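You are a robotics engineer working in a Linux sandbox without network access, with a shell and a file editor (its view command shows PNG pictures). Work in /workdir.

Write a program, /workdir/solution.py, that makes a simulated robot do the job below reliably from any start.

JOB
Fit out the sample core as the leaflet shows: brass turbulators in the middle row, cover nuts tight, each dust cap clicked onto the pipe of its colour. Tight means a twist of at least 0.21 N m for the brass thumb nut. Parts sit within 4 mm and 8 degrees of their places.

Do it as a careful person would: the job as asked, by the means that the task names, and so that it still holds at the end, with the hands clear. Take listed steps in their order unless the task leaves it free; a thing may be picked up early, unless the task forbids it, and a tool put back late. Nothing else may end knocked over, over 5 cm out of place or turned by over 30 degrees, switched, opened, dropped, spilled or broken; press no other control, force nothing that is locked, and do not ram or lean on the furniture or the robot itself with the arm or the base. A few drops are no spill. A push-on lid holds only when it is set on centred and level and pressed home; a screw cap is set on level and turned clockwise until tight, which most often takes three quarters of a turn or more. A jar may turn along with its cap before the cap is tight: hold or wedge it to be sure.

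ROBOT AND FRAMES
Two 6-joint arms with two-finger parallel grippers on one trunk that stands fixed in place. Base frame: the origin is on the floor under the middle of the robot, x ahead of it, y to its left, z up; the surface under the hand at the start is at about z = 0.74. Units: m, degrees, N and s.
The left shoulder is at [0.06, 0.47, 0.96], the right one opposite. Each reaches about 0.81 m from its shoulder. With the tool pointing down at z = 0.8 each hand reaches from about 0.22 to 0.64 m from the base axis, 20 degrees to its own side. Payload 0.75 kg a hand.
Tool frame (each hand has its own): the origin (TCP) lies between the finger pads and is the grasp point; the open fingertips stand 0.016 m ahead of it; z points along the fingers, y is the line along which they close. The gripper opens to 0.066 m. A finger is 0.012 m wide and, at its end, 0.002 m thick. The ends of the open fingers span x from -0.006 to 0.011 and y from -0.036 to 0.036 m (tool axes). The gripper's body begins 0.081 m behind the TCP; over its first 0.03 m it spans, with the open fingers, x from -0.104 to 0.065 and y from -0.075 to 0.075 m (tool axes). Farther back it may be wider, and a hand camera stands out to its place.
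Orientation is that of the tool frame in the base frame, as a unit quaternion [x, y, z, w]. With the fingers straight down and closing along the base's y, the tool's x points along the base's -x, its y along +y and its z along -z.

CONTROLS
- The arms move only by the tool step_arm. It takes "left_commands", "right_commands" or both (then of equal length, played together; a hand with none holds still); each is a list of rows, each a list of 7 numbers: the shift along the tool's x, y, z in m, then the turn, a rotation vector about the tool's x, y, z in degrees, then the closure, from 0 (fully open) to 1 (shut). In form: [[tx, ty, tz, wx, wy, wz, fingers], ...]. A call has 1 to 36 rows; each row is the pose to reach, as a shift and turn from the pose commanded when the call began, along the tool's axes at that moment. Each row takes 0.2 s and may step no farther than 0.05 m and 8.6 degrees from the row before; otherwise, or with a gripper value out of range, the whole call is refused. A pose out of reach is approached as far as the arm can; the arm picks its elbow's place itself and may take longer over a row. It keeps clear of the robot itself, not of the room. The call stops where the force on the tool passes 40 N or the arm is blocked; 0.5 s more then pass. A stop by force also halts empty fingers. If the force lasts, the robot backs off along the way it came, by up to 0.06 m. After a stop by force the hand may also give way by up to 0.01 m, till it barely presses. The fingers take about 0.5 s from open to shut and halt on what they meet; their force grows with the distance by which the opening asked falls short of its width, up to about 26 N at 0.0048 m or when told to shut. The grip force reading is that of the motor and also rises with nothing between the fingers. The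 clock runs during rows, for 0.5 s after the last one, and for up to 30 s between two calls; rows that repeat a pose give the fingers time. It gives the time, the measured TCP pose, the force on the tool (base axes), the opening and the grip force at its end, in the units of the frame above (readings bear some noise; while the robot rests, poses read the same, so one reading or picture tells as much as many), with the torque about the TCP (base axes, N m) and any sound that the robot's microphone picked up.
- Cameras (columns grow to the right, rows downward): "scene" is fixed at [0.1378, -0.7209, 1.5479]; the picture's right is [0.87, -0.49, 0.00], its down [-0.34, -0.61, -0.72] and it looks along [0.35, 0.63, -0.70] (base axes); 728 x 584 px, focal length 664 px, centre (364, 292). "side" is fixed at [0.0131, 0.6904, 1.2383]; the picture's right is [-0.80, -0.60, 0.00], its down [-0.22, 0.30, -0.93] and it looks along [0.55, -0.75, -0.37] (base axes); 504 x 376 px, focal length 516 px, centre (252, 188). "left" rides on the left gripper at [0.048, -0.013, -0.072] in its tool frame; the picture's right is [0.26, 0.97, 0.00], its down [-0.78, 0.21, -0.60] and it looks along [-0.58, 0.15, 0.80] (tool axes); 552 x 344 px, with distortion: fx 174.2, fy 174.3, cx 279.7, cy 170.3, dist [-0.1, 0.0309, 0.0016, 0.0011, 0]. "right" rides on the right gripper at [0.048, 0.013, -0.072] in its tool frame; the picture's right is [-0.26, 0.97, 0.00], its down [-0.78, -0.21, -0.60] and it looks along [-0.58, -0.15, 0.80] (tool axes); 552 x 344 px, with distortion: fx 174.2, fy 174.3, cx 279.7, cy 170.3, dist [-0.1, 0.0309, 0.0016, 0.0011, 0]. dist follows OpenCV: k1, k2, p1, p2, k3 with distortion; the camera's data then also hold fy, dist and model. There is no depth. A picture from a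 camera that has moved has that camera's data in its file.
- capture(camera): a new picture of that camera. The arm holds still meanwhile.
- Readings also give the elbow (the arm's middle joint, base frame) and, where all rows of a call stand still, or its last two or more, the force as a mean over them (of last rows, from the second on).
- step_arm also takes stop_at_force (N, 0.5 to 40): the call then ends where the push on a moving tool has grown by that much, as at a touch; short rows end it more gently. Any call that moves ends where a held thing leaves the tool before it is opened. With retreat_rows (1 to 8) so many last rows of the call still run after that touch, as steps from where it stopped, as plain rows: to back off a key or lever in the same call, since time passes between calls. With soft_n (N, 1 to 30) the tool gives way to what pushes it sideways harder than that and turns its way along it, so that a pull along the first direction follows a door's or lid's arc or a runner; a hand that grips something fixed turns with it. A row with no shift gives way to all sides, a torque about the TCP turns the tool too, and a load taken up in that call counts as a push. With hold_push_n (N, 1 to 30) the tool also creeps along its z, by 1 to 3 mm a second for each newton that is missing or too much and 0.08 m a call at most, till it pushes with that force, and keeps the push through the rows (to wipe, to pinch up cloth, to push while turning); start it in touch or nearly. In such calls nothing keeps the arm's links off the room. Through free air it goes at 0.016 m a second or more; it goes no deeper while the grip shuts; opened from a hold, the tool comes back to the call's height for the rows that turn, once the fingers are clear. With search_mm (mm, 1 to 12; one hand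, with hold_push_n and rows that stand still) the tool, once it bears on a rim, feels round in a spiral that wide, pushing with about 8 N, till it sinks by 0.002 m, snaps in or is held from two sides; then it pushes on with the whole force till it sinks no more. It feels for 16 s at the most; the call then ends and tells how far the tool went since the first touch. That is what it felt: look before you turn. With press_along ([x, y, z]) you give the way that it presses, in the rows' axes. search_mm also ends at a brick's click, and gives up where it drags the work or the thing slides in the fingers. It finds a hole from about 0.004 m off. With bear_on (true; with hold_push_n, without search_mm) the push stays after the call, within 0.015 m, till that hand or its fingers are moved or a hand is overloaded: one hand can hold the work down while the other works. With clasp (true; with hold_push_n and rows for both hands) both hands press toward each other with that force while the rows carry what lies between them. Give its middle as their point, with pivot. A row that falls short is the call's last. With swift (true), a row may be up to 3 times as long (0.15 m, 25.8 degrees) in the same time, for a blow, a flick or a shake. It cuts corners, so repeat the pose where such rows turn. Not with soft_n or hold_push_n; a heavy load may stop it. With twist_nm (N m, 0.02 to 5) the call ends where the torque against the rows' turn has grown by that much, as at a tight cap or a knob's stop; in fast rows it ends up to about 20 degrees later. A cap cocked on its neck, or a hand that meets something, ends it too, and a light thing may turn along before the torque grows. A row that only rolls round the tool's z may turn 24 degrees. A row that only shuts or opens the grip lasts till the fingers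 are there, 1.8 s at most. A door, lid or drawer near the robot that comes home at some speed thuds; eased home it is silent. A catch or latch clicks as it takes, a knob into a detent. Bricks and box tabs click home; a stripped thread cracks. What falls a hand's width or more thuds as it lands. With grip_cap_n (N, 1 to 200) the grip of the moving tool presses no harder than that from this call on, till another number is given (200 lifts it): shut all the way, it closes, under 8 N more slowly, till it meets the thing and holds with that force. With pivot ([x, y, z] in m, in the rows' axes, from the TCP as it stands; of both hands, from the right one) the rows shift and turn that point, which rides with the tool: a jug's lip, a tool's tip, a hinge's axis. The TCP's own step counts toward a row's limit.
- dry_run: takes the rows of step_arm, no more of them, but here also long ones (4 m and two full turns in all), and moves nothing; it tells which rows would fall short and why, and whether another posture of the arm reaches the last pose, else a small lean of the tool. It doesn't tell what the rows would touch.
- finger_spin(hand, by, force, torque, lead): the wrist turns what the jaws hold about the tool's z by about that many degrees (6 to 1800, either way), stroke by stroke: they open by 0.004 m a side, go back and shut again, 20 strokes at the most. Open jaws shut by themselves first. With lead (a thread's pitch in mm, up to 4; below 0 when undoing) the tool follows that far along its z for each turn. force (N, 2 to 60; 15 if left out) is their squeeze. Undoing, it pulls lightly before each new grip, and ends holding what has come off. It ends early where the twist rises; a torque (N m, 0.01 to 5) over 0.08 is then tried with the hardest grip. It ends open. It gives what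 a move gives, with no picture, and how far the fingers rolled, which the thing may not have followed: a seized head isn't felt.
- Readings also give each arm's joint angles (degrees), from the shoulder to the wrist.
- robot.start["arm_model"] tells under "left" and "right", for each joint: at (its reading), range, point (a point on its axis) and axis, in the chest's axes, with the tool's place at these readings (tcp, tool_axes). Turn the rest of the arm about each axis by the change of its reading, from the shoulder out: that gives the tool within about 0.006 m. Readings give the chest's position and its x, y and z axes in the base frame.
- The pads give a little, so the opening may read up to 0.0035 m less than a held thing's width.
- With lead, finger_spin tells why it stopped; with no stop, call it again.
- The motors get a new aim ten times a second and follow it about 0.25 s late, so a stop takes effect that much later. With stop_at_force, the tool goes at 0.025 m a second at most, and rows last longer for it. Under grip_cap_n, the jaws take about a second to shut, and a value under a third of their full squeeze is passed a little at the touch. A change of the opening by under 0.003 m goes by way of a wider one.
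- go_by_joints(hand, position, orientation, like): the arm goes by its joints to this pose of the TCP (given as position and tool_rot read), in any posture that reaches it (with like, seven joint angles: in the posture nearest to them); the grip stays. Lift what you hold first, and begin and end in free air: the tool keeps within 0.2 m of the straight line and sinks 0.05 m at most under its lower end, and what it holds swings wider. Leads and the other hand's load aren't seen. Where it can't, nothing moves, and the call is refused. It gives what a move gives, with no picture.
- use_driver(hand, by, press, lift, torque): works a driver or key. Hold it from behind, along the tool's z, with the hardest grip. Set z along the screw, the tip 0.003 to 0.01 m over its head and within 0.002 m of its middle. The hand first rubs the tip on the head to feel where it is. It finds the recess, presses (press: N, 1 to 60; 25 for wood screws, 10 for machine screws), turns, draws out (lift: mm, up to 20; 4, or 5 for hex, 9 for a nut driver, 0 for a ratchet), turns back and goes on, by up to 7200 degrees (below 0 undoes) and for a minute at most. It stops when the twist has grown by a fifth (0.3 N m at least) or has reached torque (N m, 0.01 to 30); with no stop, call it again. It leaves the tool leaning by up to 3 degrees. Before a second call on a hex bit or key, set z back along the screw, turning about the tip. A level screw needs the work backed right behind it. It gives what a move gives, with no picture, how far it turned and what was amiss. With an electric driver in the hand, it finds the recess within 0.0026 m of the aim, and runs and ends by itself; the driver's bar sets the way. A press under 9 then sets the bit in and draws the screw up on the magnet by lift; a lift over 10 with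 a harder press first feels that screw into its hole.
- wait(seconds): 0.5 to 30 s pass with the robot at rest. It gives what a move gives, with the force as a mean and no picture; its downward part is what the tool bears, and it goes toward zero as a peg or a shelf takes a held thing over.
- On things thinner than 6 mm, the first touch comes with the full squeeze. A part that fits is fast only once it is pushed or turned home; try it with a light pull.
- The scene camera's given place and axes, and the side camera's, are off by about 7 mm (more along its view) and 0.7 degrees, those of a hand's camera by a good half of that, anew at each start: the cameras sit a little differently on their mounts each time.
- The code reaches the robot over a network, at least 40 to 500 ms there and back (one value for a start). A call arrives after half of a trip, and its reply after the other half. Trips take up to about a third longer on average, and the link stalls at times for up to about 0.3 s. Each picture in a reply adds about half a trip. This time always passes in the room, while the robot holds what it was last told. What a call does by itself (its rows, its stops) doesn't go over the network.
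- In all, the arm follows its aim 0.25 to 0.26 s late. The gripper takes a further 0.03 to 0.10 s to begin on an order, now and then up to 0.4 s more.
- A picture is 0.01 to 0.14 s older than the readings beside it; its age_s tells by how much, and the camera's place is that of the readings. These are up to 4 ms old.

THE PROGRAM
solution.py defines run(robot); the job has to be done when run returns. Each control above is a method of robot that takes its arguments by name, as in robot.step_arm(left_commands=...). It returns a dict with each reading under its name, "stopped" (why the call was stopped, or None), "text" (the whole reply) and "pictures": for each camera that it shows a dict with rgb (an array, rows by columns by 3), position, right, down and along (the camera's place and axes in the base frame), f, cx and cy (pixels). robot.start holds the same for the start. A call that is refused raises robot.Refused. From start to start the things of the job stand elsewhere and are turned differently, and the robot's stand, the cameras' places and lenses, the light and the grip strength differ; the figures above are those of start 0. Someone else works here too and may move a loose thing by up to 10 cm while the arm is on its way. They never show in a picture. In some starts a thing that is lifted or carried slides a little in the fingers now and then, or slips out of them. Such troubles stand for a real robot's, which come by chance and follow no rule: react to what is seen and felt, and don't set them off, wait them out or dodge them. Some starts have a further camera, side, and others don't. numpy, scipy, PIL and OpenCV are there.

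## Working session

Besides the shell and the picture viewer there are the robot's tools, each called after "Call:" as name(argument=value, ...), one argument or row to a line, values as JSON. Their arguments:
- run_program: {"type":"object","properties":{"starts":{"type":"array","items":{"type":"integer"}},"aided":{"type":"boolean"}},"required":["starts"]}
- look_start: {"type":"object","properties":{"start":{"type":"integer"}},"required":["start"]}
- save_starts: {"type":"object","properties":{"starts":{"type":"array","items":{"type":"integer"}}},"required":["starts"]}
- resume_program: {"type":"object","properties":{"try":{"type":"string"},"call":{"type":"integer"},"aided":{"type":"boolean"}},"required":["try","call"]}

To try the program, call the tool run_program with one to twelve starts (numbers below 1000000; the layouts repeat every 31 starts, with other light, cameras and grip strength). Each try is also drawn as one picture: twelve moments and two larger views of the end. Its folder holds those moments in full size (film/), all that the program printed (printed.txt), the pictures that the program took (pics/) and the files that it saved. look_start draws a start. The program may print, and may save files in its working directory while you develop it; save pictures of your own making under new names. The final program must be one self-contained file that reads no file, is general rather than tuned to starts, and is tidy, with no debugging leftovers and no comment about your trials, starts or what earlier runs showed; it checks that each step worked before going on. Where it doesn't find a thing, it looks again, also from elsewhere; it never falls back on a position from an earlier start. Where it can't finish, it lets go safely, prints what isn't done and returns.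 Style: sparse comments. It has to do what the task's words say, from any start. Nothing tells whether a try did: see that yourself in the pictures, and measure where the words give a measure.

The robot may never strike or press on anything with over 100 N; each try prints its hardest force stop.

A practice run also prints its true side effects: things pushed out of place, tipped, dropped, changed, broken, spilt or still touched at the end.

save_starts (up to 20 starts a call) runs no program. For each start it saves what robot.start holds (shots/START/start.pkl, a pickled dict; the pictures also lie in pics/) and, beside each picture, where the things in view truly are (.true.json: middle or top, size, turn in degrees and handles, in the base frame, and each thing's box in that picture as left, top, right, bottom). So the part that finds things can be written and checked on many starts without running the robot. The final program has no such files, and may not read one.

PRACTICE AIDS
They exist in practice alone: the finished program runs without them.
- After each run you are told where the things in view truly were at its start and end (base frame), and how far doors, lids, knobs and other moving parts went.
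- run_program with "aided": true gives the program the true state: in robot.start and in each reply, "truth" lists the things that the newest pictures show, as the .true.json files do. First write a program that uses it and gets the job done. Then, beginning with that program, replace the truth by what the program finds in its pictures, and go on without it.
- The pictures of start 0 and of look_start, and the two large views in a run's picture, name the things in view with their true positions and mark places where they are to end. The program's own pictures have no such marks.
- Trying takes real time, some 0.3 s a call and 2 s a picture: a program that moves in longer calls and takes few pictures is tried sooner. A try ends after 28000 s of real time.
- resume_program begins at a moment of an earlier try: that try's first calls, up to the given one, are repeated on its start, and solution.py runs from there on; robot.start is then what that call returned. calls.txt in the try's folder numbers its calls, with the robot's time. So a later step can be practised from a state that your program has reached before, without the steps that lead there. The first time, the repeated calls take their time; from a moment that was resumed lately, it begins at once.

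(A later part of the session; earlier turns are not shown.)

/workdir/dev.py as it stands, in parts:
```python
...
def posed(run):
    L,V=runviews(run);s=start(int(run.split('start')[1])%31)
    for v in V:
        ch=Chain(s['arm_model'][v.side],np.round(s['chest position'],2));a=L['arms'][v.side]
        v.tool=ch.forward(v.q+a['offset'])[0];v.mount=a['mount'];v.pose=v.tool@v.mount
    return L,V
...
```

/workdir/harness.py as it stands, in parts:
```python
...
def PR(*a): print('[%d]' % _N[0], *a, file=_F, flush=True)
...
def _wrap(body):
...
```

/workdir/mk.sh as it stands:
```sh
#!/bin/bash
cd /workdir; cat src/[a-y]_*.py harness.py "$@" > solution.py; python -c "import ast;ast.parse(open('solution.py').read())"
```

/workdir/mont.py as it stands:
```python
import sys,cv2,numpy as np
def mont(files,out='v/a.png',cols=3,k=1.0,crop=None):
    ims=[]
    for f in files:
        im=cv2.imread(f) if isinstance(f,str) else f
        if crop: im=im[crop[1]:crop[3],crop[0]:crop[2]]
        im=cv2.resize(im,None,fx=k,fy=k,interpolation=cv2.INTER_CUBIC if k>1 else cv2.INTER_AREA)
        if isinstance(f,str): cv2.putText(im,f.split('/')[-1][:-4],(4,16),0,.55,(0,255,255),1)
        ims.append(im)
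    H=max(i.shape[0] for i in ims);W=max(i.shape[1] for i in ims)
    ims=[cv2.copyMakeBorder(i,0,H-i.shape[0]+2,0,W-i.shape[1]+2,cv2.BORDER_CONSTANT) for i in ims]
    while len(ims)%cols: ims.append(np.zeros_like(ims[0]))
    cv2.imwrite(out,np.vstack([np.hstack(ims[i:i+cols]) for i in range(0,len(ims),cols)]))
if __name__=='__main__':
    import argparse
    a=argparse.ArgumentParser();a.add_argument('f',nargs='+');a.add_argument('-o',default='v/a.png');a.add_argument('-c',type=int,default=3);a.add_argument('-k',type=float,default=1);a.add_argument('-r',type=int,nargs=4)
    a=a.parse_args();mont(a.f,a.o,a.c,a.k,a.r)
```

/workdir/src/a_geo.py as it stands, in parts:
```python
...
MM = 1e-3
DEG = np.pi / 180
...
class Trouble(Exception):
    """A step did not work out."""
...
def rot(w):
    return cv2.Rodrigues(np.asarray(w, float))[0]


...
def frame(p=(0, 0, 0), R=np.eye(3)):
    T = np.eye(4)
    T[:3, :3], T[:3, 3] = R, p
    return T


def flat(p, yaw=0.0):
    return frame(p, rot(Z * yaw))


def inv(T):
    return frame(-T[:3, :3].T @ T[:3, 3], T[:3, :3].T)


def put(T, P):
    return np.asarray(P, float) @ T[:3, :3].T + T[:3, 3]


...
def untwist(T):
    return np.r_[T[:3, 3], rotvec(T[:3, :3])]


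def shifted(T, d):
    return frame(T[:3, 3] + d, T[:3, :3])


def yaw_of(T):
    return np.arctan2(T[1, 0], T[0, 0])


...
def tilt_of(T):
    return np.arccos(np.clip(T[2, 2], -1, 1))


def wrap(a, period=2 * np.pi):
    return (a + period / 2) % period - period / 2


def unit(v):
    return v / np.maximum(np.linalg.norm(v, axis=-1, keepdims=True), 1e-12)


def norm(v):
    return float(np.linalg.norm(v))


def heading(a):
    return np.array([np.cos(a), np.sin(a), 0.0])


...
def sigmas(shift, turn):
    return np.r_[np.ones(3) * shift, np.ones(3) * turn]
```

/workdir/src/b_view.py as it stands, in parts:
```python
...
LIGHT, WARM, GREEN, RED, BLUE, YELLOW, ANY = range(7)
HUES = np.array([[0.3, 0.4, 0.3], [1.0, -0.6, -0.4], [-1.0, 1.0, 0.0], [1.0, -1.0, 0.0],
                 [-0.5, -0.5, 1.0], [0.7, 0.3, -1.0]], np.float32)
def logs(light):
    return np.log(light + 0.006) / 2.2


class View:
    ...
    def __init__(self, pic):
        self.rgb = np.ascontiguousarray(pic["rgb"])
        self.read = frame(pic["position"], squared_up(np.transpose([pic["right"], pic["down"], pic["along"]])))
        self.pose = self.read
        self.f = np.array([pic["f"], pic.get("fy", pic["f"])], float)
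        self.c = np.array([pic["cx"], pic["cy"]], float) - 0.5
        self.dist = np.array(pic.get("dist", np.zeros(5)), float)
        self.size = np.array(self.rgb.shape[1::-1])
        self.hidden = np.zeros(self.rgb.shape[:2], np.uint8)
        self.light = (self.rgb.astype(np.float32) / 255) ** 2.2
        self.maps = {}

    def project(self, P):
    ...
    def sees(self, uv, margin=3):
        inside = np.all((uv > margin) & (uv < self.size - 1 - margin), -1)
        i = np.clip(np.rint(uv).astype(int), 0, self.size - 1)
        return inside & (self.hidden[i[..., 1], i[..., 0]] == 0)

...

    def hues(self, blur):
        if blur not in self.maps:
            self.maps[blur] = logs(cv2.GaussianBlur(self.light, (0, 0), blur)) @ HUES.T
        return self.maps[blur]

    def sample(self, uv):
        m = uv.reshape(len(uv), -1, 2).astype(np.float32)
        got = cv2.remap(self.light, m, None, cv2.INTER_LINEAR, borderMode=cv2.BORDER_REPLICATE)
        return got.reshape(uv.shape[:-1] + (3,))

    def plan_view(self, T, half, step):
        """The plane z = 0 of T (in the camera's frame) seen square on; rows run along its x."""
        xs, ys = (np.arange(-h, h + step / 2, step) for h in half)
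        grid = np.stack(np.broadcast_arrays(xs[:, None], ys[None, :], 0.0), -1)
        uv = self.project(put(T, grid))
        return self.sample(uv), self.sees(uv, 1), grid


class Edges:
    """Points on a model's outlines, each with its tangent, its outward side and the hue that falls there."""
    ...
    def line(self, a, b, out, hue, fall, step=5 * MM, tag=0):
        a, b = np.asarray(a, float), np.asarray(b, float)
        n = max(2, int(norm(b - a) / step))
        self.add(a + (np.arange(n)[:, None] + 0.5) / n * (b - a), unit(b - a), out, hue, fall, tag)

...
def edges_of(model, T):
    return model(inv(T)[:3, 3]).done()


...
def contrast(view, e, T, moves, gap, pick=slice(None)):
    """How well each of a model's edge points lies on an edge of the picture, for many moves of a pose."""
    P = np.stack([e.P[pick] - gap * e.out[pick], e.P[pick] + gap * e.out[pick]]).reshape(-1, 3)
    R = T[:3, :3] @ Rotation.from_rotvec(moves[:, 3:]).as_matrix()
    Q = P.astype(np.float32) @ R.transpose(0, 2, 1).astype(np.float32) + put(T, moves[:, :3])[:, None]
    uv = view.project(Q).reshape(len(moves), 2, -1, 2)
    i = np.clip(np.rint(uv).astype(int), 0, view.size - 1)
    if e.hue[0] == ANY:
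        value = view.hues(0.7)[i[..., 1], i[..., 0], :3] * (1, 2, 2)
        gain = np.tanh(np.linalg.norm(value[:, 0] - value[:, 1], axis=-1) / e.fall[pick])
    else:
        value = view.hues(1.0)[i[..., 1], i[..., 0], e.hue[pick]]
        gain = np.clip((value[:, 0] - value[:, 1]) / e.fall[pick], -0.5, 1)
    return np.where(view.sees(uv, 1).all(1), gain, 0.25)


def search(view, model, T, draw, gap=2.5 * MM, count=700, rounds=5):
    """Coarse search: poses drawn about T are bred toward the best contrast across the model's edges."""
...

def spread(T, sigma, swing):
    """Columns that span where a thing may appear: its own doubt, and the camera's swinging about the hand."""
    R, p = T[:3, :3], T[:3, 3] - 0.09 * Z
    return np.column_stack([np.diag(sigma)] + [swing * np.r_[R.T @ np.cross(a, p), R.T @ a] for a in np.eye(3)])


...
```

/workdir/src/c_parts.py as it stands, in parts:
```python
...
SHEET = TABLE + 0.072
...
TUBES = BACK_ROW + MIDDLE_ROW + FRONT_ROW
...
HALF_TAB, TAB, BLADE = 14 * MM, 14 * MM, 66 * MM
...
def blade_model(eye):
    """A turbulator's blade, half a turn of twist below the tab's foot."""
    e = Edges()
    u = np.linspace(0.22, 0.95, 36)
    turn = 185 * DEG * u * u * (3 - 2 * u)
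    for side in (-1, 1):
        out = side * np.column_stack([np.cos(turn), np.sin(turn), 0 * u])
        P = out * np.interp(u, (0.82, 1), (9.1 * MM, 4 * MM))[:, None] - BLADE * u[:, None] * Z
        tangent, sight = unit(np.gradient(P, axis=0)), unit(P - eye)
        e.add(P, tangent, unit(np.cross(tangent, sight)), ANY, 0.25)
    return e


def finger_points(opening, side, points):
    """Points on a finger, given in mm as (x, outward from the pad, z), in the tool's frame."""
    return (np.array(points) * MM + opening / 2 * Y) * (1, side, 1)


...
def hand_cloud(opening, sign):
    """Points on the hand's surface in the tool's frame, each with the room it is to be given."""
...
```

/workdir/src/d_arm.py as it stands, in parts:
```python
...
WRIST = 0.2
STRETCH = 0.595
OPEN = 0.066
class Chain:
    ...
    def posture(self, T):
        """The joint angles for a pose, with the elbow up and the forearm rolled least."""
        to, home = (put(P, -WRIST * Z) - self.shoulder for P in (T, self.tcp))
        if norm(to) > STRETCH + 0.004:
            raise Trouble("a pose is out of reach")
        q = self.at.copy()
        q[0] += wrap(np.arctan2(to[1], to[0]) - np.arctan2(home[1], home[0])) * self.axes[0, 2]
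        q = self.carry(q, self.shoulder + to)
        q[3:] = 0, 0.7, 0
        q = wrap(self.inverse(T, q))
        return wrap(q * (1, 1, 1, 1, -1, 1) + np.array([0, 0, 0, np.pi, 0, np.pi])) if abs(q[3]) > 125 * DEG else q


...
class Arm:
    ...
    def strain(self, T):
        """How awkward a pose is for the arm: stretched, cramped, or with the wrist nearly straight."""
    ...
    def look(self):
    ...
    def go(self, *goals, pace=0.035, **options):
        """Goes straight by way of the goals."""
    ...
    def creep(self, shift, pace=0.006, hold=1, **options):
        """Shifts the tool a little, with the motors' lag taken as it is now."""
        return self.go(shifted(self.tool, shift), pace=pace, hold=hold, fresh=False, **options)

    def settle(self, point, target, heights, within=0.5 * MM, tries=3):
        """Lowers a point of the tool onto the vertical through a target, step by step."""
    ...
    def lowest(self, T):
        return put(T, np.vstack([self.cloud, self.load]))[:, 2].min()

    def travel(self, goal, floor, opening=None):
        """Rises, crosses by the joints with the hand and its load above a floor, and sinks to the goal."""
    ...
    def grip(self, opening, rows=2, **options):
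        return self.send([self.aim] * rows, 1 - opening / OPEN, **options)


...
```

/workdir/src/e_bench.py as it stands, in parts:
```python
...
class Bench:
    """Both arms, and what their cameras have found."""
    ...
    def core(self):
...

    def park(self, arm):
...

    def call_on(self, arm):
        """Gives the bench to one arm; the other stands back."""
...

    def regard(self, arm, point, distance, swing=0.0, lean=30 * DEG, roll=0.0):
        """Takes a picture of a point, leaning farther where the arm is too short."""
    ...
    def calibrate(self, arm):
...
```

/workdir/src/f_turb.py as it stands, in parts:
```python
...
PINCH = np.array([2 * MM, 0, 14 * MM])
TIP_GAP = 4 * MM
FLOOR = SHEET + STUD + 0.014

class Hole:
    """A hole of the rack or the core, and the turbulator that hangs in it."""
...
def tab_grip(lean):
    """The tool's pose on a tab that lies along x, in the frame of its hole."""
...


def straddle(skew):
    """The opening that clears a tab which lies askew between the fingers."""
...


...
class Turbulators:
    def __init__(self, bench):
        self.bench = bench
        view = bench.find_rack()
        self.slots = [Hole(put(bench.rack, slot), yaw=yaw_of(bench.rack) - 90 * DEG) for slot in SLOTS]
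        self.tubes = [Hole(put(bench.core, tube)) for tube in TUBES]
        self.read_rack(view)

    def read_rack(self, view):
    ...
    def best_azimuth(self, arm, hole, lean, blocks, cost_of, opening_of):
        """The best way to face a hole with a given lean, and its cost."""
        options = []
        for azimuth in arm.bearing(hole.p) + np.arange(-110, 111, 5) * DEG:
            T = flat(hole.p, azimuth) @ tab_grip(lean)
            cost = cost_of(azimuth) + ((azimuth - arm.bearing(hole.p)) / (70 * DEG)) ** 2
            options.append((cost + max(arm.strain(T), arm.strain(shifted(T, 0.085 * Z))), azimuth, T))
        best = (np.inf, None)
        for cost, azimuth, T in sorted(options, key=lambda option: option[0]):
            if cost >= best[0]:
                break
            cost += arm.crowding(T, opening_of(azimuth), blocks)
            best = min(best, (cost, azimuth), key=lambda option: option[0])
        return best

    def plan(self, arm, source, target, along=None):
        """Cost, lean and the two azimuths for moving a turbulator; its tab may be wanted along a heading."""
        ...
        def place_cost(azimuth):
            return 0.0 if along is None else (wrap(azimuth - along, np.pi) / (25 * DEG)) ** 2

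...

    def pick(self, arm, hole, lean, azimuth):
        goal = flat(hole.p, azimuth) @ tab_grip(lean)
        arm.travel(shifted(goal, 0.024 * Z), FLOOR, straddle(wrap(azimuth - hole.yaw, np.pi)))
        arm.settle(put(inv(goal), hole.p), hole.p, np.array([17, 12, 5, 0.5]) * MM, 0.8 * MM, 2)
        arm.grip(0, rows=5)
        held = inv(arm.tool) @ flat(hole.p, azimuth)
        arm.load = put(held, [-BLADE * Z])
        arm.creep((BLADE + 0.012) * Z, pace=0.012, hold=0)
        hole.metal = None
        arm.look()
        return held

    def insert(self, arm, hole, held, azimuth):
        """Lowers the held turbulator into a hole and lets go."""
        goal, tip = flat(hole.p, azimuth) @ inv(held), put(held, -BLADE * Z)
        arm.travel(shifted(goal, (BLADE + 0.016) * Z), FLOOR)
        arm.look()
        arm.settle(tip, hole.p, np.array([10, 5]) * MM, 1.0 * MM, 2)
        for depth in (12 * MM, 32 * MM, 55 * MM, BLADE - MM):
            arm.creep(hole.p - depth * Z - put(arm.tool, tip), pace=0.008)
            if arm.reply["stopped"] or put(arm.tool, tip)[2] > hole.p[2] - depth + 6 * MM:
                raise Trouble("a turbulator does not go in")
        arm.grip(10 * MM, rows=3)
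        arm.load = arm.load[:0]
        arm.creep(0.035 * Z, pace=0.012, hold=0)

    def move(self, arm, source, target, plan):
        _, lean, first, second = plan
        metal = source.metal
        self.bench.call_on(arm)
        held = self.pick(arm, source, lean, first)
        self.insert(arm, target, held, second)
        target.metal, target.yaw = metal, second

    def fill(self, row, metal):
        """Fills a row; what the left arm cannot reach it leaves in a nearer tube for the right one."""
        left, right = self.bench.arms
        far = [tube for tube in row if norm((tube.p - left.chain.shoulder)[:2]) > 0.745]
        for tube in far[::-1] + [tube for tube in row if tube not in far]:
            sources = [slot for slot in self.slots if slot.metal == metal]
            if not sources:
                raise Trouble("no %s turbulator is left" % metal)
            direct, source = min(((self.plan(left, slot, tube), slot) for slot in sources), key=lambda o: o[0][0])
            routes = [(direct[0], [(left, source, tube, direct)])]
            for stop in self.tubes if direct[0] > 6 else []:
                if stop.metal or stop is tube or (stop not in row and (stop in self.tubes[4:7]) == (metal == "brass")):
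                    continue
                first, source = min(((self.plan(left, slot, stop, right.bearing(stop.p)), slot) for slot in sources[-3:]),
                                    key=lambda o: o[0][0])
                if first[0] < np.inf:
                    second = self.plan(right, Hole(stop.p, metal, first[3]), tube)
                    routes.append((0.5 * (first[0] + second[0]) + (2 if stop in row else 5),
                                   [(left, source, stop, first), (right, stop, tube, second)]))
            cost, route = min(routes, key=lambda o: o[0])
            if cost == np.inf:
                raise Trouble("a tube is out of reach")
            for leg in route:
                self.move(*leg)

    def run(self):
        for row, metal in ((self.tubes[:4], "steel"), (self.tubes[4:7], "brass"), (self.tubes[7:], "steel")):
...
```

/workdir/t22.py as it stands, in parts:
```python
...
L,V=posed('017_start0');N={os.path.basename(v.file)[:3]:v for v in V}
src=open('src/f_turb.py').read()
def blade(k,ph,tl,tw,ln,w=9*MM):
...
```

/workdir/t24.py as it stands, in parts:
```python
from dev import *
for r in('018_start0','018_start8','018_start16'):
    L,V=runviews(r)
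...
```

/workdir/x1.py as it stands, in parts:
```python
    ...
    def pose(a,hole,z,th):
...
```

View /workdir/v/a.png

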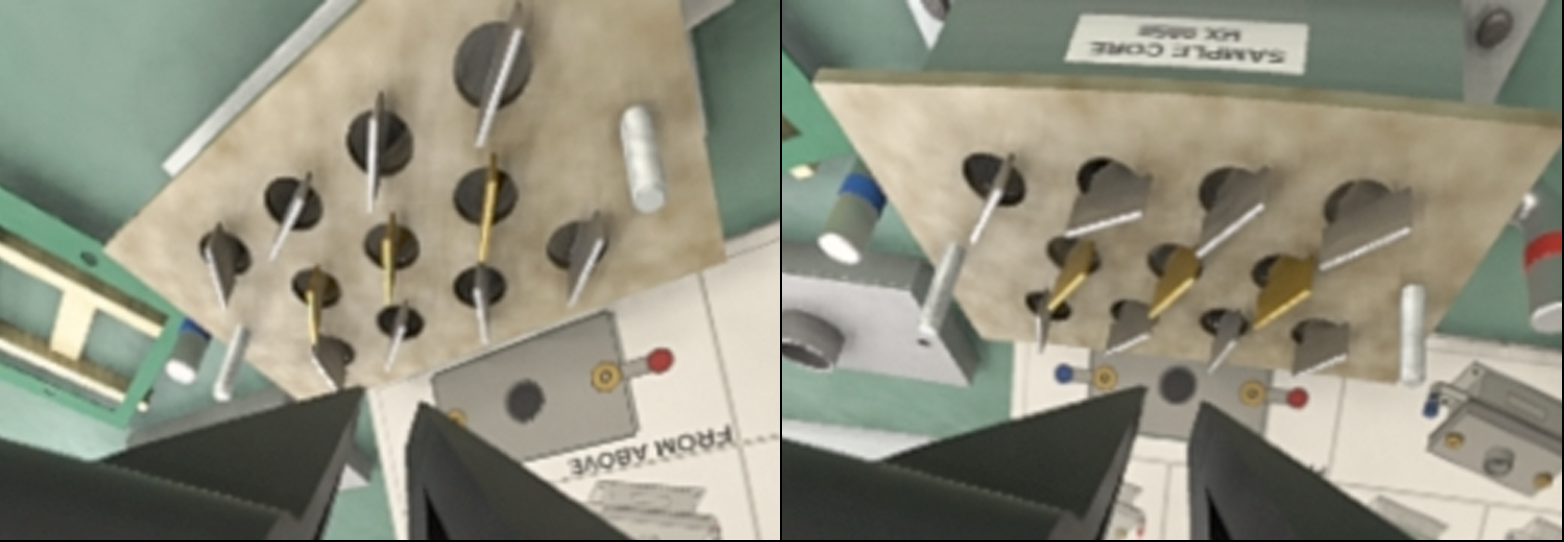

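```bash
cd /workdir && python - <<'EOF'
p=open('src/b_view.py').read()
a=p.index("    i = np.clip(np.rint(uv).astype(int), 0, view.size - 1)\n    if e.hue[0]");b=p.index("    return np.where(view.sees(uv, 1).all(1), gain, 0.25)")
p=p[:a]+'''    value = view.sample(uv, view.softened)
    step = value[:, 0] - value[:, 1]
    if e.hue[0] == ANY:
        gain = np.tanh(np.linalg.norm(step @ HUES[:3].T * (1, 2, 2), axis=-1) / e.fall[pick])
    else:
        gain = np.clip(np.sum(step * HUES[e.hue[pick]], -1) / e.fall[pick], -0.5, 1)
'''+p[b:]
a=p.index("    def hues(self");b=p.index("    def plan_view")
p=p[:a]+'''    def sample(self, uv, picture=None):
        m = uv.reshape(len(uv), -1, 2).astype(np.float32)
        got = cv2.remap(self.light if picture is None else picture, m, None, cv2.INTER_LINEAR,
                        borderMode=cv2.BORDER_REPLICATE)
        return got.reshape(uv.shape[:-1] + (3,))

'''+p[b:]
p=p.replace("        self.maps = {}\n","        self.softened = logs(cv2.GaussianBlur(self.light, (0, 0), 0.6))\n")
p=p.replace('''def spread(''','''def match(view, model, T, sigma, gap, count=300):
    """The best pose near T for a model whose edges may have any hue, and how clear its outline is there."""
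    T = search(view, model, T, np.diag(sigma), gap, count)
    return T, float(contrast(view, edges_of(model, T), T, np.zeros((1, 6)), gap).mean())


def spread(''')
open('src/b_view.py','w').write(p)
p=open('src/c_parts.py').read()
p=p.replace("- BLADE * u[:, None] * Z\n","+ (1.5 * MM - BLADE * u[:, None]) * Z\n")
p=p.replace('''def finger_points(''','''def tab_model(eye):
    e = Edges()
    across = unit(np.cross(X, TAB * Z - eye))
    for side in (-1, 1):
        top = TAB * Z + side * 0.9 * MM * across
        e.line(top - 13 * MM * X, top + 13 * MM * X, side * across, ANY, 0.25, 1.5 * MM)
        end = side * HALF_TAB * X
        e.line(end + MM * Z, end + (TAB - MM) * Z, unit(np.cross(Z, end - eye)), ANY, 0.25, 1.5 * MM)
    return e


def finger_points(''')
open('src/c_parts.py','w').write(p)
EOF
python t24.py | cut -c1-110 | awk 'NR%3==0'; cat > t26.py <<'EOF'
from dev import *
L,V=posed('018_start0');C=L['core']
true=np.array([-15,-50,-21,-39,-41,-36,-35,-39,-68,-40,-48])
def tab(v,p,yaws):
    r=[match(v,tab_model,inv(v.pose)@flat(p,a*DEG),np.array([.8,.8,.5,.5,.5,8])*sigmas(MM,DEG),.9*MM,80) for a in yaws]
    T,c=max(r,key=lambda x:x[1]);return c,wrap(yaw_of(v.pose@T),np.pi)/DEG,T
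ims=[]
for v in [V[-2],V[-1],V[10],V[17],V[12]]:
    t0=time.time();R=[tab(v,put(C,h),range(-90,90,20)) for h in TUBES]
    print(np.array([r[0] for r in R]),np.round(wrap(np.array([r[1] for r in R])-true,180)),time.time()-t0)
EOF
python t26.py
```

```text
018_start0 95 0.71 [-1.3 -0.1  0.6] 0.81 [ 0.2 -0.4  0. ] 0.42 [-0.4  0.6 -6.3] 0.03
018_start0 158 0.97 [0.4 0.1 1.2] 0.98 [ 0.6 -0.  -0.1] 0.41 [-0.4 -0.6 -1.6] 0.04
018_start0 221 0.77 [-0.4 -0.1  2.7] 0.82 [ 0.4 -0.   0.6] 0.41 [-1.  -0.5 -1.7] 0.03
018_start0 284 0.80 [-0.6 -0.1  0.8] 0.77 [-0.   0.   0.6] 0.45 [-0.7  0.4 -8.3] 0.04
018_start8 98 0.66 [-0.1 -0.1 -0.1] 0.78 [ 0.8  0.1 -0.9] 0.38 [ 0.1 -0.5 -4.9] 0.04
018_start8 161 0.73 [ 0.9 -0.2  1. ] 0.86 [ 0.  -0.1  0.5] 0.44 [-2.1 -0.6 -3.2] 0.04
018_start8 222 0.97 [-0.4  0.2 -1. ] 0.96 [-0.3  0.4 -1.2] 0.40 [ 0.1  0.5 -7.1] 0.04
018_start8 285 0.85 [-0.9  0.3 -0.7] 0.62 [-1.6  0.3 -5.4] 0.40 [ 1.   0.5 -8.1] 0.04
018_start16 100 0.74 [-1.   0.  -0.4] 0.80 [-0.9 -0.2 -0.3] 0.48 [-1.   0.1 -9.8] 0.04
[0.66 0.56 0.78 0.7  0.86 0.77 0.84 0.86 0.72 0.86 0.86] [ 1.  0.  0.  2.  4. -4.  5. -2.  1.  1.  2.] 0.7764604091644287
[0.73 0.8  0.64 0.8  0.89 0.88 0.89 0.87 0.88 0.84 0.81] [-6. -0.  1.  2. -2. -1.  1. -1. -0.  1.  0.] 0.8117771148681641
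[0.3  0.32 0.38 0.42 0.45 0.5  0.52 0.33 0.48 0.49 0.52] [  5.  48. -52.  66.  24.  26.  31.  11.  53.  41.  70.] 0.8181157112121582
[0.33 0.42 0.49 0.51 0.48 0.53 0.53 0.41 0.5  0.53 0.5 ] [  0.  49.  45.  68.  24.  30.  68.   7. -43.  43.  80.] 0.7927596569061279
[0.32 0.33 0.34 0.37 0.49 0.46 0.42 0.43 0.49 0.46 0.43] [ 24.  71.  49.  85. -20. -11.  85. -35.   9.  87. -74.] 0.7753984928131104
```

```bash
cd /workdir && python - <<'EOF'
p=open('src/f_turb.py').read()
a=p.index("    def pick(self");b=p.index("    def fill(self")
p=p[:a]+'''    def pick(self, arm, hole, lean, azimuth):
        """Draws a turbulator from its hole and gives its pose in the tool's frame."""
        goal = flat(hole.p, azimuth) @ tab_grip(lean)
        arm.travel(shifted(goal, 0.024 * Z), FLOOR, straddle(wrap(azimuth - hole.yaw, np.pi)))
        arm.settle(put(inv(goal), hole.p), hole.p, np.array([17, 11, 4, 0]) * MM, 0.8 * MM, 2)
        arm.grip(0, rows=5)
        held = inv(arm.tool) @ flat(hole.p, azimuth)
        held = frame(held[:3, 3] * (X + Z), rot(Y * np.arctan2(held[0, 2], held[2, 2])))
        arm.load = put(held, [-BLADE * Z])
        arm.creep((BLADE + 0.012) * Z, pace=0.012, hold=0)
        hole.metal, hole.yaw = None, azimuth
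        return held

    def in_hand(self, arm, held, doubt):
        """Where the blade hangs now; None if the hand is empty."""
        view = arm.look()
        for sigma in (doubt, 3 * doubt):
            T, clear = match(view, blade_model, inv(arm.mount) @ held @ frame(-3 * MM * Z),
                             np.array([1.2 * sigma, 0.4, 4, 0.3, sigma, 0.5]) * sigmas(MM, DEG), 0.7 * MM, int(300 * sigma))
            if clear > 0.56:
                return arm.mount @ T

    def insert(self, arm, hole, held, azimuth):
        """Lowers the held turbulator into a hole and lets go."""
        arm.travel(shifted(flat(hole.p, azimuth) @ inv(held), (BLADE + 0.018) * Z), FLOOR)
        for attempt in range(4):
            seen = self.in_hand(arm, held, 1 + 2 * min(attempt, 1))
            if seen is None:
                raise Trouble("a turbulator is lost")
            held, tip = seen, put(seen, -BLADE * Z)
            if tilt_of(arm.tool @ held) > 3 * DEG:
                arm.travel(shifted(flat(hole.p, azimuth) @ inv(held), (BLADE + 0.018) * Z), SHEET + 0.01)
            arm.settle(tip, hole.p, np.array([10, 5]) * MM, 1.0 * MM, 2)
            for depth in (12 * MM, 32 * MM, 54 * MM, BLADE - MM):
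                arm.creep(hole.p - depth * Z - put(arm.tool, tip), pace=0.008)
                sunk = hole.p[2] - put(arm.tool, tip)[2]
                if arm.reply["stopped"] or sunk < depth - 6 * MM:
                    break
            if sunk > 24 * MM:
                arm.grip(10 * MM, rows=3)
                arm.load = arm.load[:0]
                return arm.go(shifted(arm.tool, 0.03 * Z), pace=0.012, hold=0)
            arm.go(shifted(arm.tool, (sunk + 0.018) * Z), pace=0.012)
        raise Trouble("a turbulator does not go in")

    def read_tab(self, view, hole, around):
        """Measures how the tab in a hole is turned; False if none is seen."""
        yaws = hole.yaw + np.arange(-around, around + 1, 18) * DEG
        T, clear = max((match(view, tab_model, inv(view.pose) @ flat(hole.p, yaw),
                              np.array([1, 1, 0.5, 0.5, 0.5, 8]) * sigmas(MM, DEG), 0.8 * MM, 100) for yaw in yaws),
                       key=lambda found: found[1])
        if clear > 0.56:
            hole.yaw = yaw_of(view.pose @ T)
        return clear > 0.56

    def nudge(self, arm, hole, off):
        """Pushes the tab's nearer end round with the shut fingertips until it lies along its row."""
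        blocks, options = self.blocks(hole.p, hole), []
        for lean in np.arange(20, 59, 6) * DEG:
            cost, azimuth = self.best_azimuth(arm, Hole(hole.p + 8 * MM * (np.sign(off) * Y - X)), lean, blocks,
                                              lambda a: (a / (60 * DEG)) ** 2, lambda _: 6 * MM)
            options.append((cost + (lean / (40 * DEG)) ** 2, lean, azimuth))
        cost, lean, azimuth = min(options, key=lambda option: option[0])
        if cost == np.inf:
            return
        upright = flat(0, azimuth) @ tab_grip(lean)
        tips = put(upright, hand_cloud(0.0, arm.sign)[0])
        tips = tips[(tips[:, 2] < TAB) & (np.linalg.norm(tips, axis=1) < 0.04)]

        def touching(angle, gap):
            end = np.sign(off) * heading(self.along + angle)
            push = np.sign(off) * np.cross(end, Z)
            reach = (tips[tips @ end + LEVER < HALF_TAB] @ push).max()
            return shifted(upright, hole.p + LEVER * end - (reach + MM + gap) * push)

        start, end = touching(off, 5 * MM), touching(0, -PLAY)
        arm.travel(shifted(start, 0.02 * Z), SHEET + TAB + 0.008 if arm.lowest(arm.tool) < FLOOR else FLOOR, 0.0)
        arm.settle(np.zeros(3), start[:3, 3], np.array([13, 6, 1]) * MM, 1.5 * MM, 1)
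        arc = [touching(angle, 2 * MM - PLAY) for angle in np.linspace(off, 0, 2 + int(abs(off) / (15 * DEG)))]
        drift = inv(start) @ arm.tool
        arm.go(*[T @ frame(R=drift[:3, :3]) for T in arc], pace=0.004, hold=1, fresh=False)
        for _ in range(4):
            miss = arm.miss(end, PINCH)
            if miss[0] < 0.35 * MM:
                break
            arm.creep(np.r_[0.8 * miss[:2], min(miss[2], 0)])
        arm.creep(-4 * MM * heading(azimuth / 2), hold=0)
        arm.go(shifted(arm.tool, 0.06 * Z), pace=0.02)
        hole.yaw = self.along

    def square(self, arm, hole):
        """Turns a tab along its row, and makes sure that it is there."""
        for _ in range(5):
            off = wrap(hole.yaw - self.along, np.pi)
            if abs(off) > 4.5 * DEG:
                self.nudge(arm, hole, off)
            else:
                arm.go(shifted(arm.tool, 0.03 * Z))
            view = arm.look()
            if not (self.read_tab(view, hole, 18) or self.read_tab(view, hole, 90)):
                raise Trouble("no tab is seen in a tube")
            if abs(wrap(hole.yaw - self.along, np.pi)) <= 4.5 * DEG:
                return

    def move(self, arm, source, target, plan):
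        _, lean, first, second = plan
        metal = source.metal
        self.bench.call_on(arm)
        held = self.pick(arm, source, lean, first)
        self.insert(arm, target, held, second)
        target.metal, target.yaw = metal, second

'''+p[b:]
p=p.replace('''            for leg in route:
                self.move(*leg)
''','''            for leg in route:
                self.move(*leg)
            self.square(route[-1][0], tube)
''')
p=p.replace("TIP_GAP = 4 * MM\n","TIP_GAP = 3.5 * MM\nLEVER, PLAY = 10 * MM, 1.2 * MM\n")
p=p.replace("        self.read_rack(view)\n","        self.along = yaw_of(bench.core) + 90 * DEG\n        self.read_rack(view)\n")
p=p.replace("arm.strain(shifted(T, 0.085 * Z))","arm.strain(shifted(T, 0.12 * Z))")
p=p.replace('''            return 0.0 if along is None else (wrap(azimuth - along, np.pi) / (25 * DEG)) ** 2''','''            if along is None:
                return (wrap(azimuth - self.along, np.pi) / (80 * DEG)) ** 2
            return (wrap(azimuth - along, np.pi) / (35 * DEG)) ** 2''')
open('src/f_turb.py','w').write(p)
p=open('src/d_arm.py').read()
p=p.replace("if norm(to) > STRETCH + 0.004:","if norm(to) > STRETCH + 0.009:").replace("STRETCH = 0.595","STRETCH = 0.593")
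open('src/d_arm.py','w').write(p)
EOF
cat > x11.py <<'EOF'
_mv=Turbulators.move
def mv(s,arm,a,b,plan):
    H=s.slots+s.tubes;PR('MOVE',arm.side,H.index(a),H.index(b)-12,a.metal,'%.1f'%plan[0],np.array(plan[1:])/DEG,'skew %.0f'%(wrap(plan[2]-a.yaw,np.pi)/DEG));_mv(s,arm,a,b,plan)
Turbulators.move=mv
_ih=Turbulators.in_hand
def ih(s,arm,held,d):
    h=_ih(s,arm,held,d);PR('INHAND',None if h is None else (put(inv(held)@h,-BLADE*Z)+BLADE*Z)*1e3,'%.2f'%_CL[-1],'op %.1f'%(arm.opening*1e3));_LOG[-1].update(held=held);return h
Turbulators.in_hand=ih
_CL=[];_match=match
def match(*a):
    r=_match(*a);_CL.append(r[1]);return r
_rt=Turbulators.read_tab
def rt(s,v,h,a):
    n=len(_CL);r=_rt(s,v,h,a);PR('TAB',s.tubes.index(h),r,'%.2f'%max(_CL[n:]),'off %.1f'%(wrap(h.yaw-s.along,np.pi)/DEG));return r
Turbulators.read_tab=rt
def body(robot):
    B=Bench(robot);L,R=B.arms
    B.calibrate(R);B.calibrate(L)
    PR('core',untwist(B.core)/sigmas(MM,DEG))
    T=Turbulators(B);PR('rack',untwist(B.rack)/sigmas(MM,DEG),[h.metal for h in T.slots])
    try: T.run()
    finally:
        B.busy.look();robot.capture(camera='scene')
    for d,sw,le in((.2,0,25),(.2,35,35)): B.regard(L,B.core[:3,3],d,sw*DEG,le*DEG)
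    B.park(L)
run=_wrap(body)
EOF
./mk.sh x11.py
```

```text
(no output)
```

Call:
run_program(
  starts=[4,8],
)

```text
start 4: the program ran to its end; ended at 118 s after 74 calls; force stops 0; side effects: hx strip0 is still touched; picture: runs/019_start4/film.png
truly, at the start (base frame, m): steel turbulator middle [0.46, 0.24, 0.786], turned -81.0 degrees; steel turbulator middle [0.485, 0.163, 0.786], turned -72.0 degrees; steel turbulator middle [0.504, 0.254, 0.786], turned -63.0 degrees; steel turbulator middle [0.516, 0.215, 0.786], turned -81.0 degrees; steel turbulator middle [0.56, 0.229, 0.786], turned -72.0 degrees; steel turbulator middle [0.572, 0.191, 0.786], turned -63.0 degrees; steel turbulator middle [0.592, 0.282, 0.786], turned -81.0 degrees; steel turbulator middle [0.604, 0.243, 0.786], turned -72.0 degrees; brass turbulator middle [0.472, 0.202, 0.786], turned -63.0 degrees; brass turbulator middle [0.528, 0.177, 0.786], turned -81.0 degrees; brass turbulator middle [0.548, 0.268, 0.786], turned -72.0 degrees; header gasket middle [0.58, -0.245, 0.757], turned -90.0 degrees; header cover middle [0.73, -0.251, 0.765], turned 88.0 degrees; brass thumb nut middle [0.517, 0.02, 0.747], turned -64.0 degrees; brass thumb nut middle [0.346, -0.127, 0.747], turned -67.0 degrees; red dust cap middle [0.516, -0.051, 0.748], turned -87.0 degrees
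truly, at the end (base frame, m): steel turbulator middle [0.668, 0.012, 0.788], turned -47.0 degrees; steel turbulator middle [0.484, 0.163, 0.786], turned -72.0 degrees; steel turbulator middle [0.503, 0.253, 0.786], turned -63.0 degrees; steel turbulator middle [0.515, 0.215, 0.786], turned -81.0 degrees; steel turbulator middle [0.571, 0.191, 0.786], turned -63.0 degrees; brass turbulator middle [0.472, 0.201, 0.786], turned -63.0 degrees; brass turbulator middle [0.528, 0.177, 0.786], turned -81.0 degrees; brass turbulator middle [0.547, 0.267, 0.786], turned -72.0 degrees; header gasket middle [0.58, -0.245, 0.757], turned -90.0 degrees; header cover middle [0.73, -0.251, 0.765], turned 88.0 degrees; brass thumb nut middle [0.517, 0.02, 0.747], turned -64.0 degrees; brass thumb nut middle [0.346, -0.127, 0.747], turned -67.0 degrees; red dust cap middle [0.516, -0.051, 0.748], turned -87.0 degrees; blue dust cap middle [0.453, -0.012, 0.748], turned 27.0 degrees; sample core leaflet middle [0.816, 0.139, 0.873], turned -78.0 degrees; turbulator stand middle [0.537, 0.222, 0.775], turned -72.0 degrees
AttributeError: 'Arm' object has no attribute 'miss'

start 8: the program ran to its end; ended at 153 s after 94 calls; force stops 0; side effects: hx strip6 is still touched; picture: runs/019_start8/film.png
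truly, at the start (base frame, m): steel turbulator middle [0.476, 0.223, 0.786], turned -104.0 degrees; steel turbulator middle [0.468, 0.143, 0.786], turned -95.0 degrees; steel turbulator middle [0.522, 0.219, 0.786], turned -86.0 degrees; steel turbulator middle [0.518, 0.179, 0.786], turned -104.0 degrees; steel turbulator middle [0.564, 0.174, 0.786], turned -95.0 degrees; steel turbulator middle [0.56, 0.135, 0.786], turned -86.0 degrees; steel turbulator middle [0.613, 0.21, 0.786], turned -104.0 degrees; steel turbulator middle [0.609, 0.17, 0.786], turned -95.0 degrees; brass turbulator middle [0.472, 0.183, 0.786], turned -86.0 degrees; brass turbulator middle [0.514, 0.139, 0.786], turned -104.0 degrees; brass turbulator middle [0.567, 0.214, 0.786], turned -95.0 degrees; header gasket middle [0.496, -0.367, 0.757], turned -91.0 degrees; header cover middle [0.75, -0.349, 0.765], turned -98.0 degrees; brass thumb nut middle [0.416, -0.112, 0.747], turned -35.0 degrees; brass thumb nut middle [0.563, -0.231, 0.747], turned -108.0 degrees; red dust cap middle [0.468, -0.079, 0.748], turned -103.0 degrees
truly, at the end (base frame, m): steel turbulator middle [0.476, 0.223, 0.786], turned -104.0 degrees; steel turbulator middle [0.468, 0.143, 0.786], turned -95.0 degrees; steel turbulator middle [0.521, 0.219, 0.786], turned -86.0 degrees; steel turbulator middle [0.518, 0.179, 0.786], turned -104.0 degrees; steel turbulator middle [0.563, 0.175, 0.786], turned -95.0 degrees; steel turbulator middle [0.56, 0.135, 0.786], turned -86.0 degrees; steel turbulator middle [0.617, -0.052, 0.788], turned 64.0 degrees; steel turbulator middle [0.609, 0.17, 0.786], turned -95.0 degrees; brass turbulator middle [0.472, 0.183, 0.786], turned -86.0 degrees; brass turbulator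 middle [0.514, 0.139, 0.786], turned -104.0 degrees; brass turbulator middle [0.567, 0.214, 0.786], turned -95.0 degrees; header gasket middle [0.496, -0.367, 0.757], turned -91.0 degrees; header cover middle [0.75, -0.349, 0.765], turned -98.0 degrees; brass thumb nut middle [0.416, -0.112, 0.747], turned -35.0 degrees; brass thumb nut middle [0.563, -0.231, 0.747], turned -108.0 degrees; red dust cap middle [0.468, -0.079, 0.748], turned -103.0 degrees
AttributeError: 'Arm' object has no attribute 'miss'
```

```bash
cd /workdir; for s in 4 8; do echo == $s; grep -E "MOVE|INHAND|TAB|>>|Trouble" runs/019_start$s/log.txt | cut -c1-160; done
```

```text
== 4
[48] MOVE left 2 1 steel 11.7 [ 58.   -70.41 -37.52] skew 2
[57] INHAND [ 0.45 -0.24 -0.27] 0.86 op 1.0
== 8
[48] MOVE left 11 6 steel 7.5 [ 58.   -80.65 -29.24] skew 15
[59] INHAND [ 0.2   0.19 -1.06] 0.84 op 0.8
[67] MOVE right 18 2 steel 4.4 [55.    4.87 61.94] skew 34
[79] INHAND [ 0.03 -0.53 -0.46] 0.71 op 0.6
```

```bash
cd /workdir && sed -i 's/miss = arm.miss(end, PINCH)/miss = put(end, PINCH) - put(arm.tool, PINCH)/' src/f_turb.py && ./mk.sh x11.py
```

```text
(no output)
```

Call:
run_program(
  starts=[4,8],
)

```text
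start 4: the program ran to its end; ended at 175 s after 120 calls; force stops 0; side effects: none; picture: runs/020_start4/film.png
truly, at the start (base frame, m): steel turbulator middle [0.46, 0.24, 0.786], turned -81.0 degrees; steel turbulator middle [0.485, 0.163, 0.786], turned -72.0 degrees; steel turbulator middle [0.504, 0.254, 0.786], turned -63.0 degrees; steel turbulator middle [0.516, 0.215, 0.786], turned -81.0 degrees; steel turbulator middle [0.56, 0.229, 0.786], turned -72.0 degrees; steel turbulator middle [0.572, 0.191, 0.786], turned -63.0 degrees; steel turbulator middle [0.592, 0.282, 0.786], turned -81.0 degrees; steel turbulator middle [0.604, 0.243, 0.786], turned -72.0 degrees; brass turbulator middle [0.472, 0.202, 0.786], turned -63.0 degrees; brass turbulator middle [0.528, 0.177, 0.786], turned -81.0 degrees; brass turbulator middle [0.548, 0.268, 0.786], turned -72.0 degrees; header gasket middle [0.58, -0.245, 0.757], turned -90.0 degrees; header cover middle [0.73, -0.251, 0.765], turned 88.0 degrees; brass thumb nut middle [0.517, 0.02, 0.747], turned -64.0 degrees; brass thumb nut middle [0.346, -0.127, 0.747], turned -67.0 degrees; red dust cap middle [0.516, -0.051, 0.748], turned -87.0 degrees
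truly, at the end (base frame, m): steel turbulator middle [0.668, 0.012, 0.788], turned -53.0 degrees; steel turbulator middle [0.484, 0.163, 0.786], turned -72.0 degrees; steel turbulator middle [0.504, 0.253, 0.786], turned -63.0 degrees; steel turbulator middle [0.516, 0.215, 0.786], turned -81.0 degrees; steel turbulator middle [0.56, 0.229, 0.786], turned -72.0 degrees; steel turbulator middle [0.572, 0.191, 0.786], turned -63.0 degrees; brass turbulator middle [0.472, 0.201, 0.786], turned -63.0 degrees; brass turbulator middle [0.528, 0.177, 0.786], turned -81.0 degrees; brass turbulator middle [0.548, 0.267, 0.786], turned -72.0 degrees; header gasket middle [0.58, -0.245, 0.757], turned -90.0 degrees; header cover middle [0.73, -0.251, 0.765], turned 88.0 degrees; brass thumb nut middle [0.517, 0.02, 0.747], turned -64.0 degrees; brass thumb nut middle [0.346, -0.127, 0.747], turned -67.0 degrees; red dust cap middle [0.516, -0.051, 0.748], turned -87.0 degrees; blue dust cap middle [0.453, -0.012, 0.748], turned 27.0 degrees; sample core leaflet middle [0.816, 0.139, 0.873], turned -78.0 degrees
<run_path>.Trouble: a tube is out of reach

start 8: the program ran to its end; ended at 159 s after 100 calls; force stops 0; side effects: none; picture: runs/020_start8/film.png
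truly, at the start (base frame, m): steel turbulator middle [0.476, 0.223, 0.786], turned -104.0 degrees; steel turbulator middle [0.468, 0.143, 0.786], turned -95.0 degrees; steel turbulator middle [0.522, 0.219, 0.786], turned -86.0 degrees; steel turbulator middle [0.518, 0.179, 0.786], turned -104.0 degrees; steel turbulator middle [0.564, 0.174, 0.786], turned -95.0 degrees; steel turbulator middle [0.56, 0.135, 0.786], turned -86.0 degrees; steel turbulator middle [0.613, 0.21, 0.786], turned -104.0 degrees; steel turbulator middle [0.609, 0.17, 0.786], turned -95.0 degrees; brass turbulator middle [0.472, 0.183, 0.786], turned -86.0 degrees; brass turbulator middle [0.514, 0.139, 0.786], turned -104.0 degrees; brass turbulator middle [0.567, 0.214, 0.786], turned -95.0 degrees; header gasket middle [0.496, -0.367, 0.757], turned -91.0 degrees; header cover middle [0.75, -0.349, 0.765], turned -98.0 degrees; brass thumb nut middle [0.416, -0.112, 0.747], turned -35.0 degrees; brass thumb nut middle [0.563, -0.231, 0.747], turned -108.0 degrees; red dust cap middle [0.468, -0.079, 0.748], turned -103.0 degrees
truly, at the end (base frame, m): steel turbulator middle [0.475, 0.223, 0.786], turned -104.0 degrees; steel turbulator middle [0.468, 0.143, 0.786], turned -95.0 degrees; steel turbulator middle [0.521, 0.219, 0.786], turned -86.0 degrees; steel turbulator middle [0.518, 0.179, 0.786], turned -104.0 degrees; steel turbulator middle [0.563, 0.175, 0.786], turned -95.0 degrees; steel turbulator middle [0.56, 0.135, 0.786], turned -86.0 degrees; steel turbulator middle [0.618, -0.052, 0.788], turned 64.0 degrees; steel turbulator middle [0.609, 0.171, 0.786], turned -95.0 degrees; brass turbulator middle [0.472, 0.183, 0.786], turned -86.0 degrees; brass turbulator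 middle [0.514, 0.139, 0.786], turned -104.0 degrees; brass turbulator middle [0.567, 0.215, 0.786], turned -95.0 degrees; header gasket middle [0.496, -0.367, 0.757], turned -91.0 degrees; header cover middle [0.75, -0.349, 0.765], turned -98.0 degrees; brass thumb nut middle [0.416, -0.112, 0.747], turned -35.0 degrees; brass thumb nut middle [0.563, -0.231, 0.747], turned -108.0 degrees; red dust cap middle [0.468, -0.079, 0.748], turned -103.0 degrees
<run_path>.Trouble: no tab is seen in a tube
```

```bash
cd /workdir; for s in 4 8; do echo == $s; grep -E "MOVE|INHAND|TAB|>>|Trouble" runs/020_start$s/log.txt | cut -c1-160; done
```

```text
== 4
[48] MOVE left 2 1 steel 11.7 [ 58.   -70.4  -37.52] skew 2
[58] INHAND [ 0.81 -0.11 -0.2 ] 0.84 op 0.7
[76] TAB 1 False 0.53 off 0.0
[76] TAB 1 True 0.74 off 60.6
[87] TAB 1 False 0.53 off 0.0
[87] TAB 1 True 0.73 off 59.3
[97] TAB 1 False 0.52 off 0.0
[97] TAB 1 True 0.71 off 59.1
[107] TAB 1 False 0.53 off 0.0
[107] TAB 1 True 0.73 off 60.0
[118] TAB 1 False 0.52 off 0.0
[118] TAB 1 True 0.73 off 59.7
    raise Trouble("a tube is out of reach")
<run_path>.Trouble: a tube is out of reach
== 8
[48] MOVE left 11 6 steel 7.5 [ 58.   -80.65 -29.23] skew 15
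[58] INHAND [-0.5   0.09 -0.68] 0.85 op 1.0
[67] MOVE right 18 2 steel 4.4 [55.    4.89 61.97] skew 34
[77] INHAND [-0.2  -0.32 -0.62] 0.69 op 0.7
[98] TAB 2 False 0.30 off 0.0
[98] TAB 2 False 0.49 off 0.0
    raise Trouble("no tab is seen in a tube")
<run_path>.Trouble: no tab is seen in a tube
```

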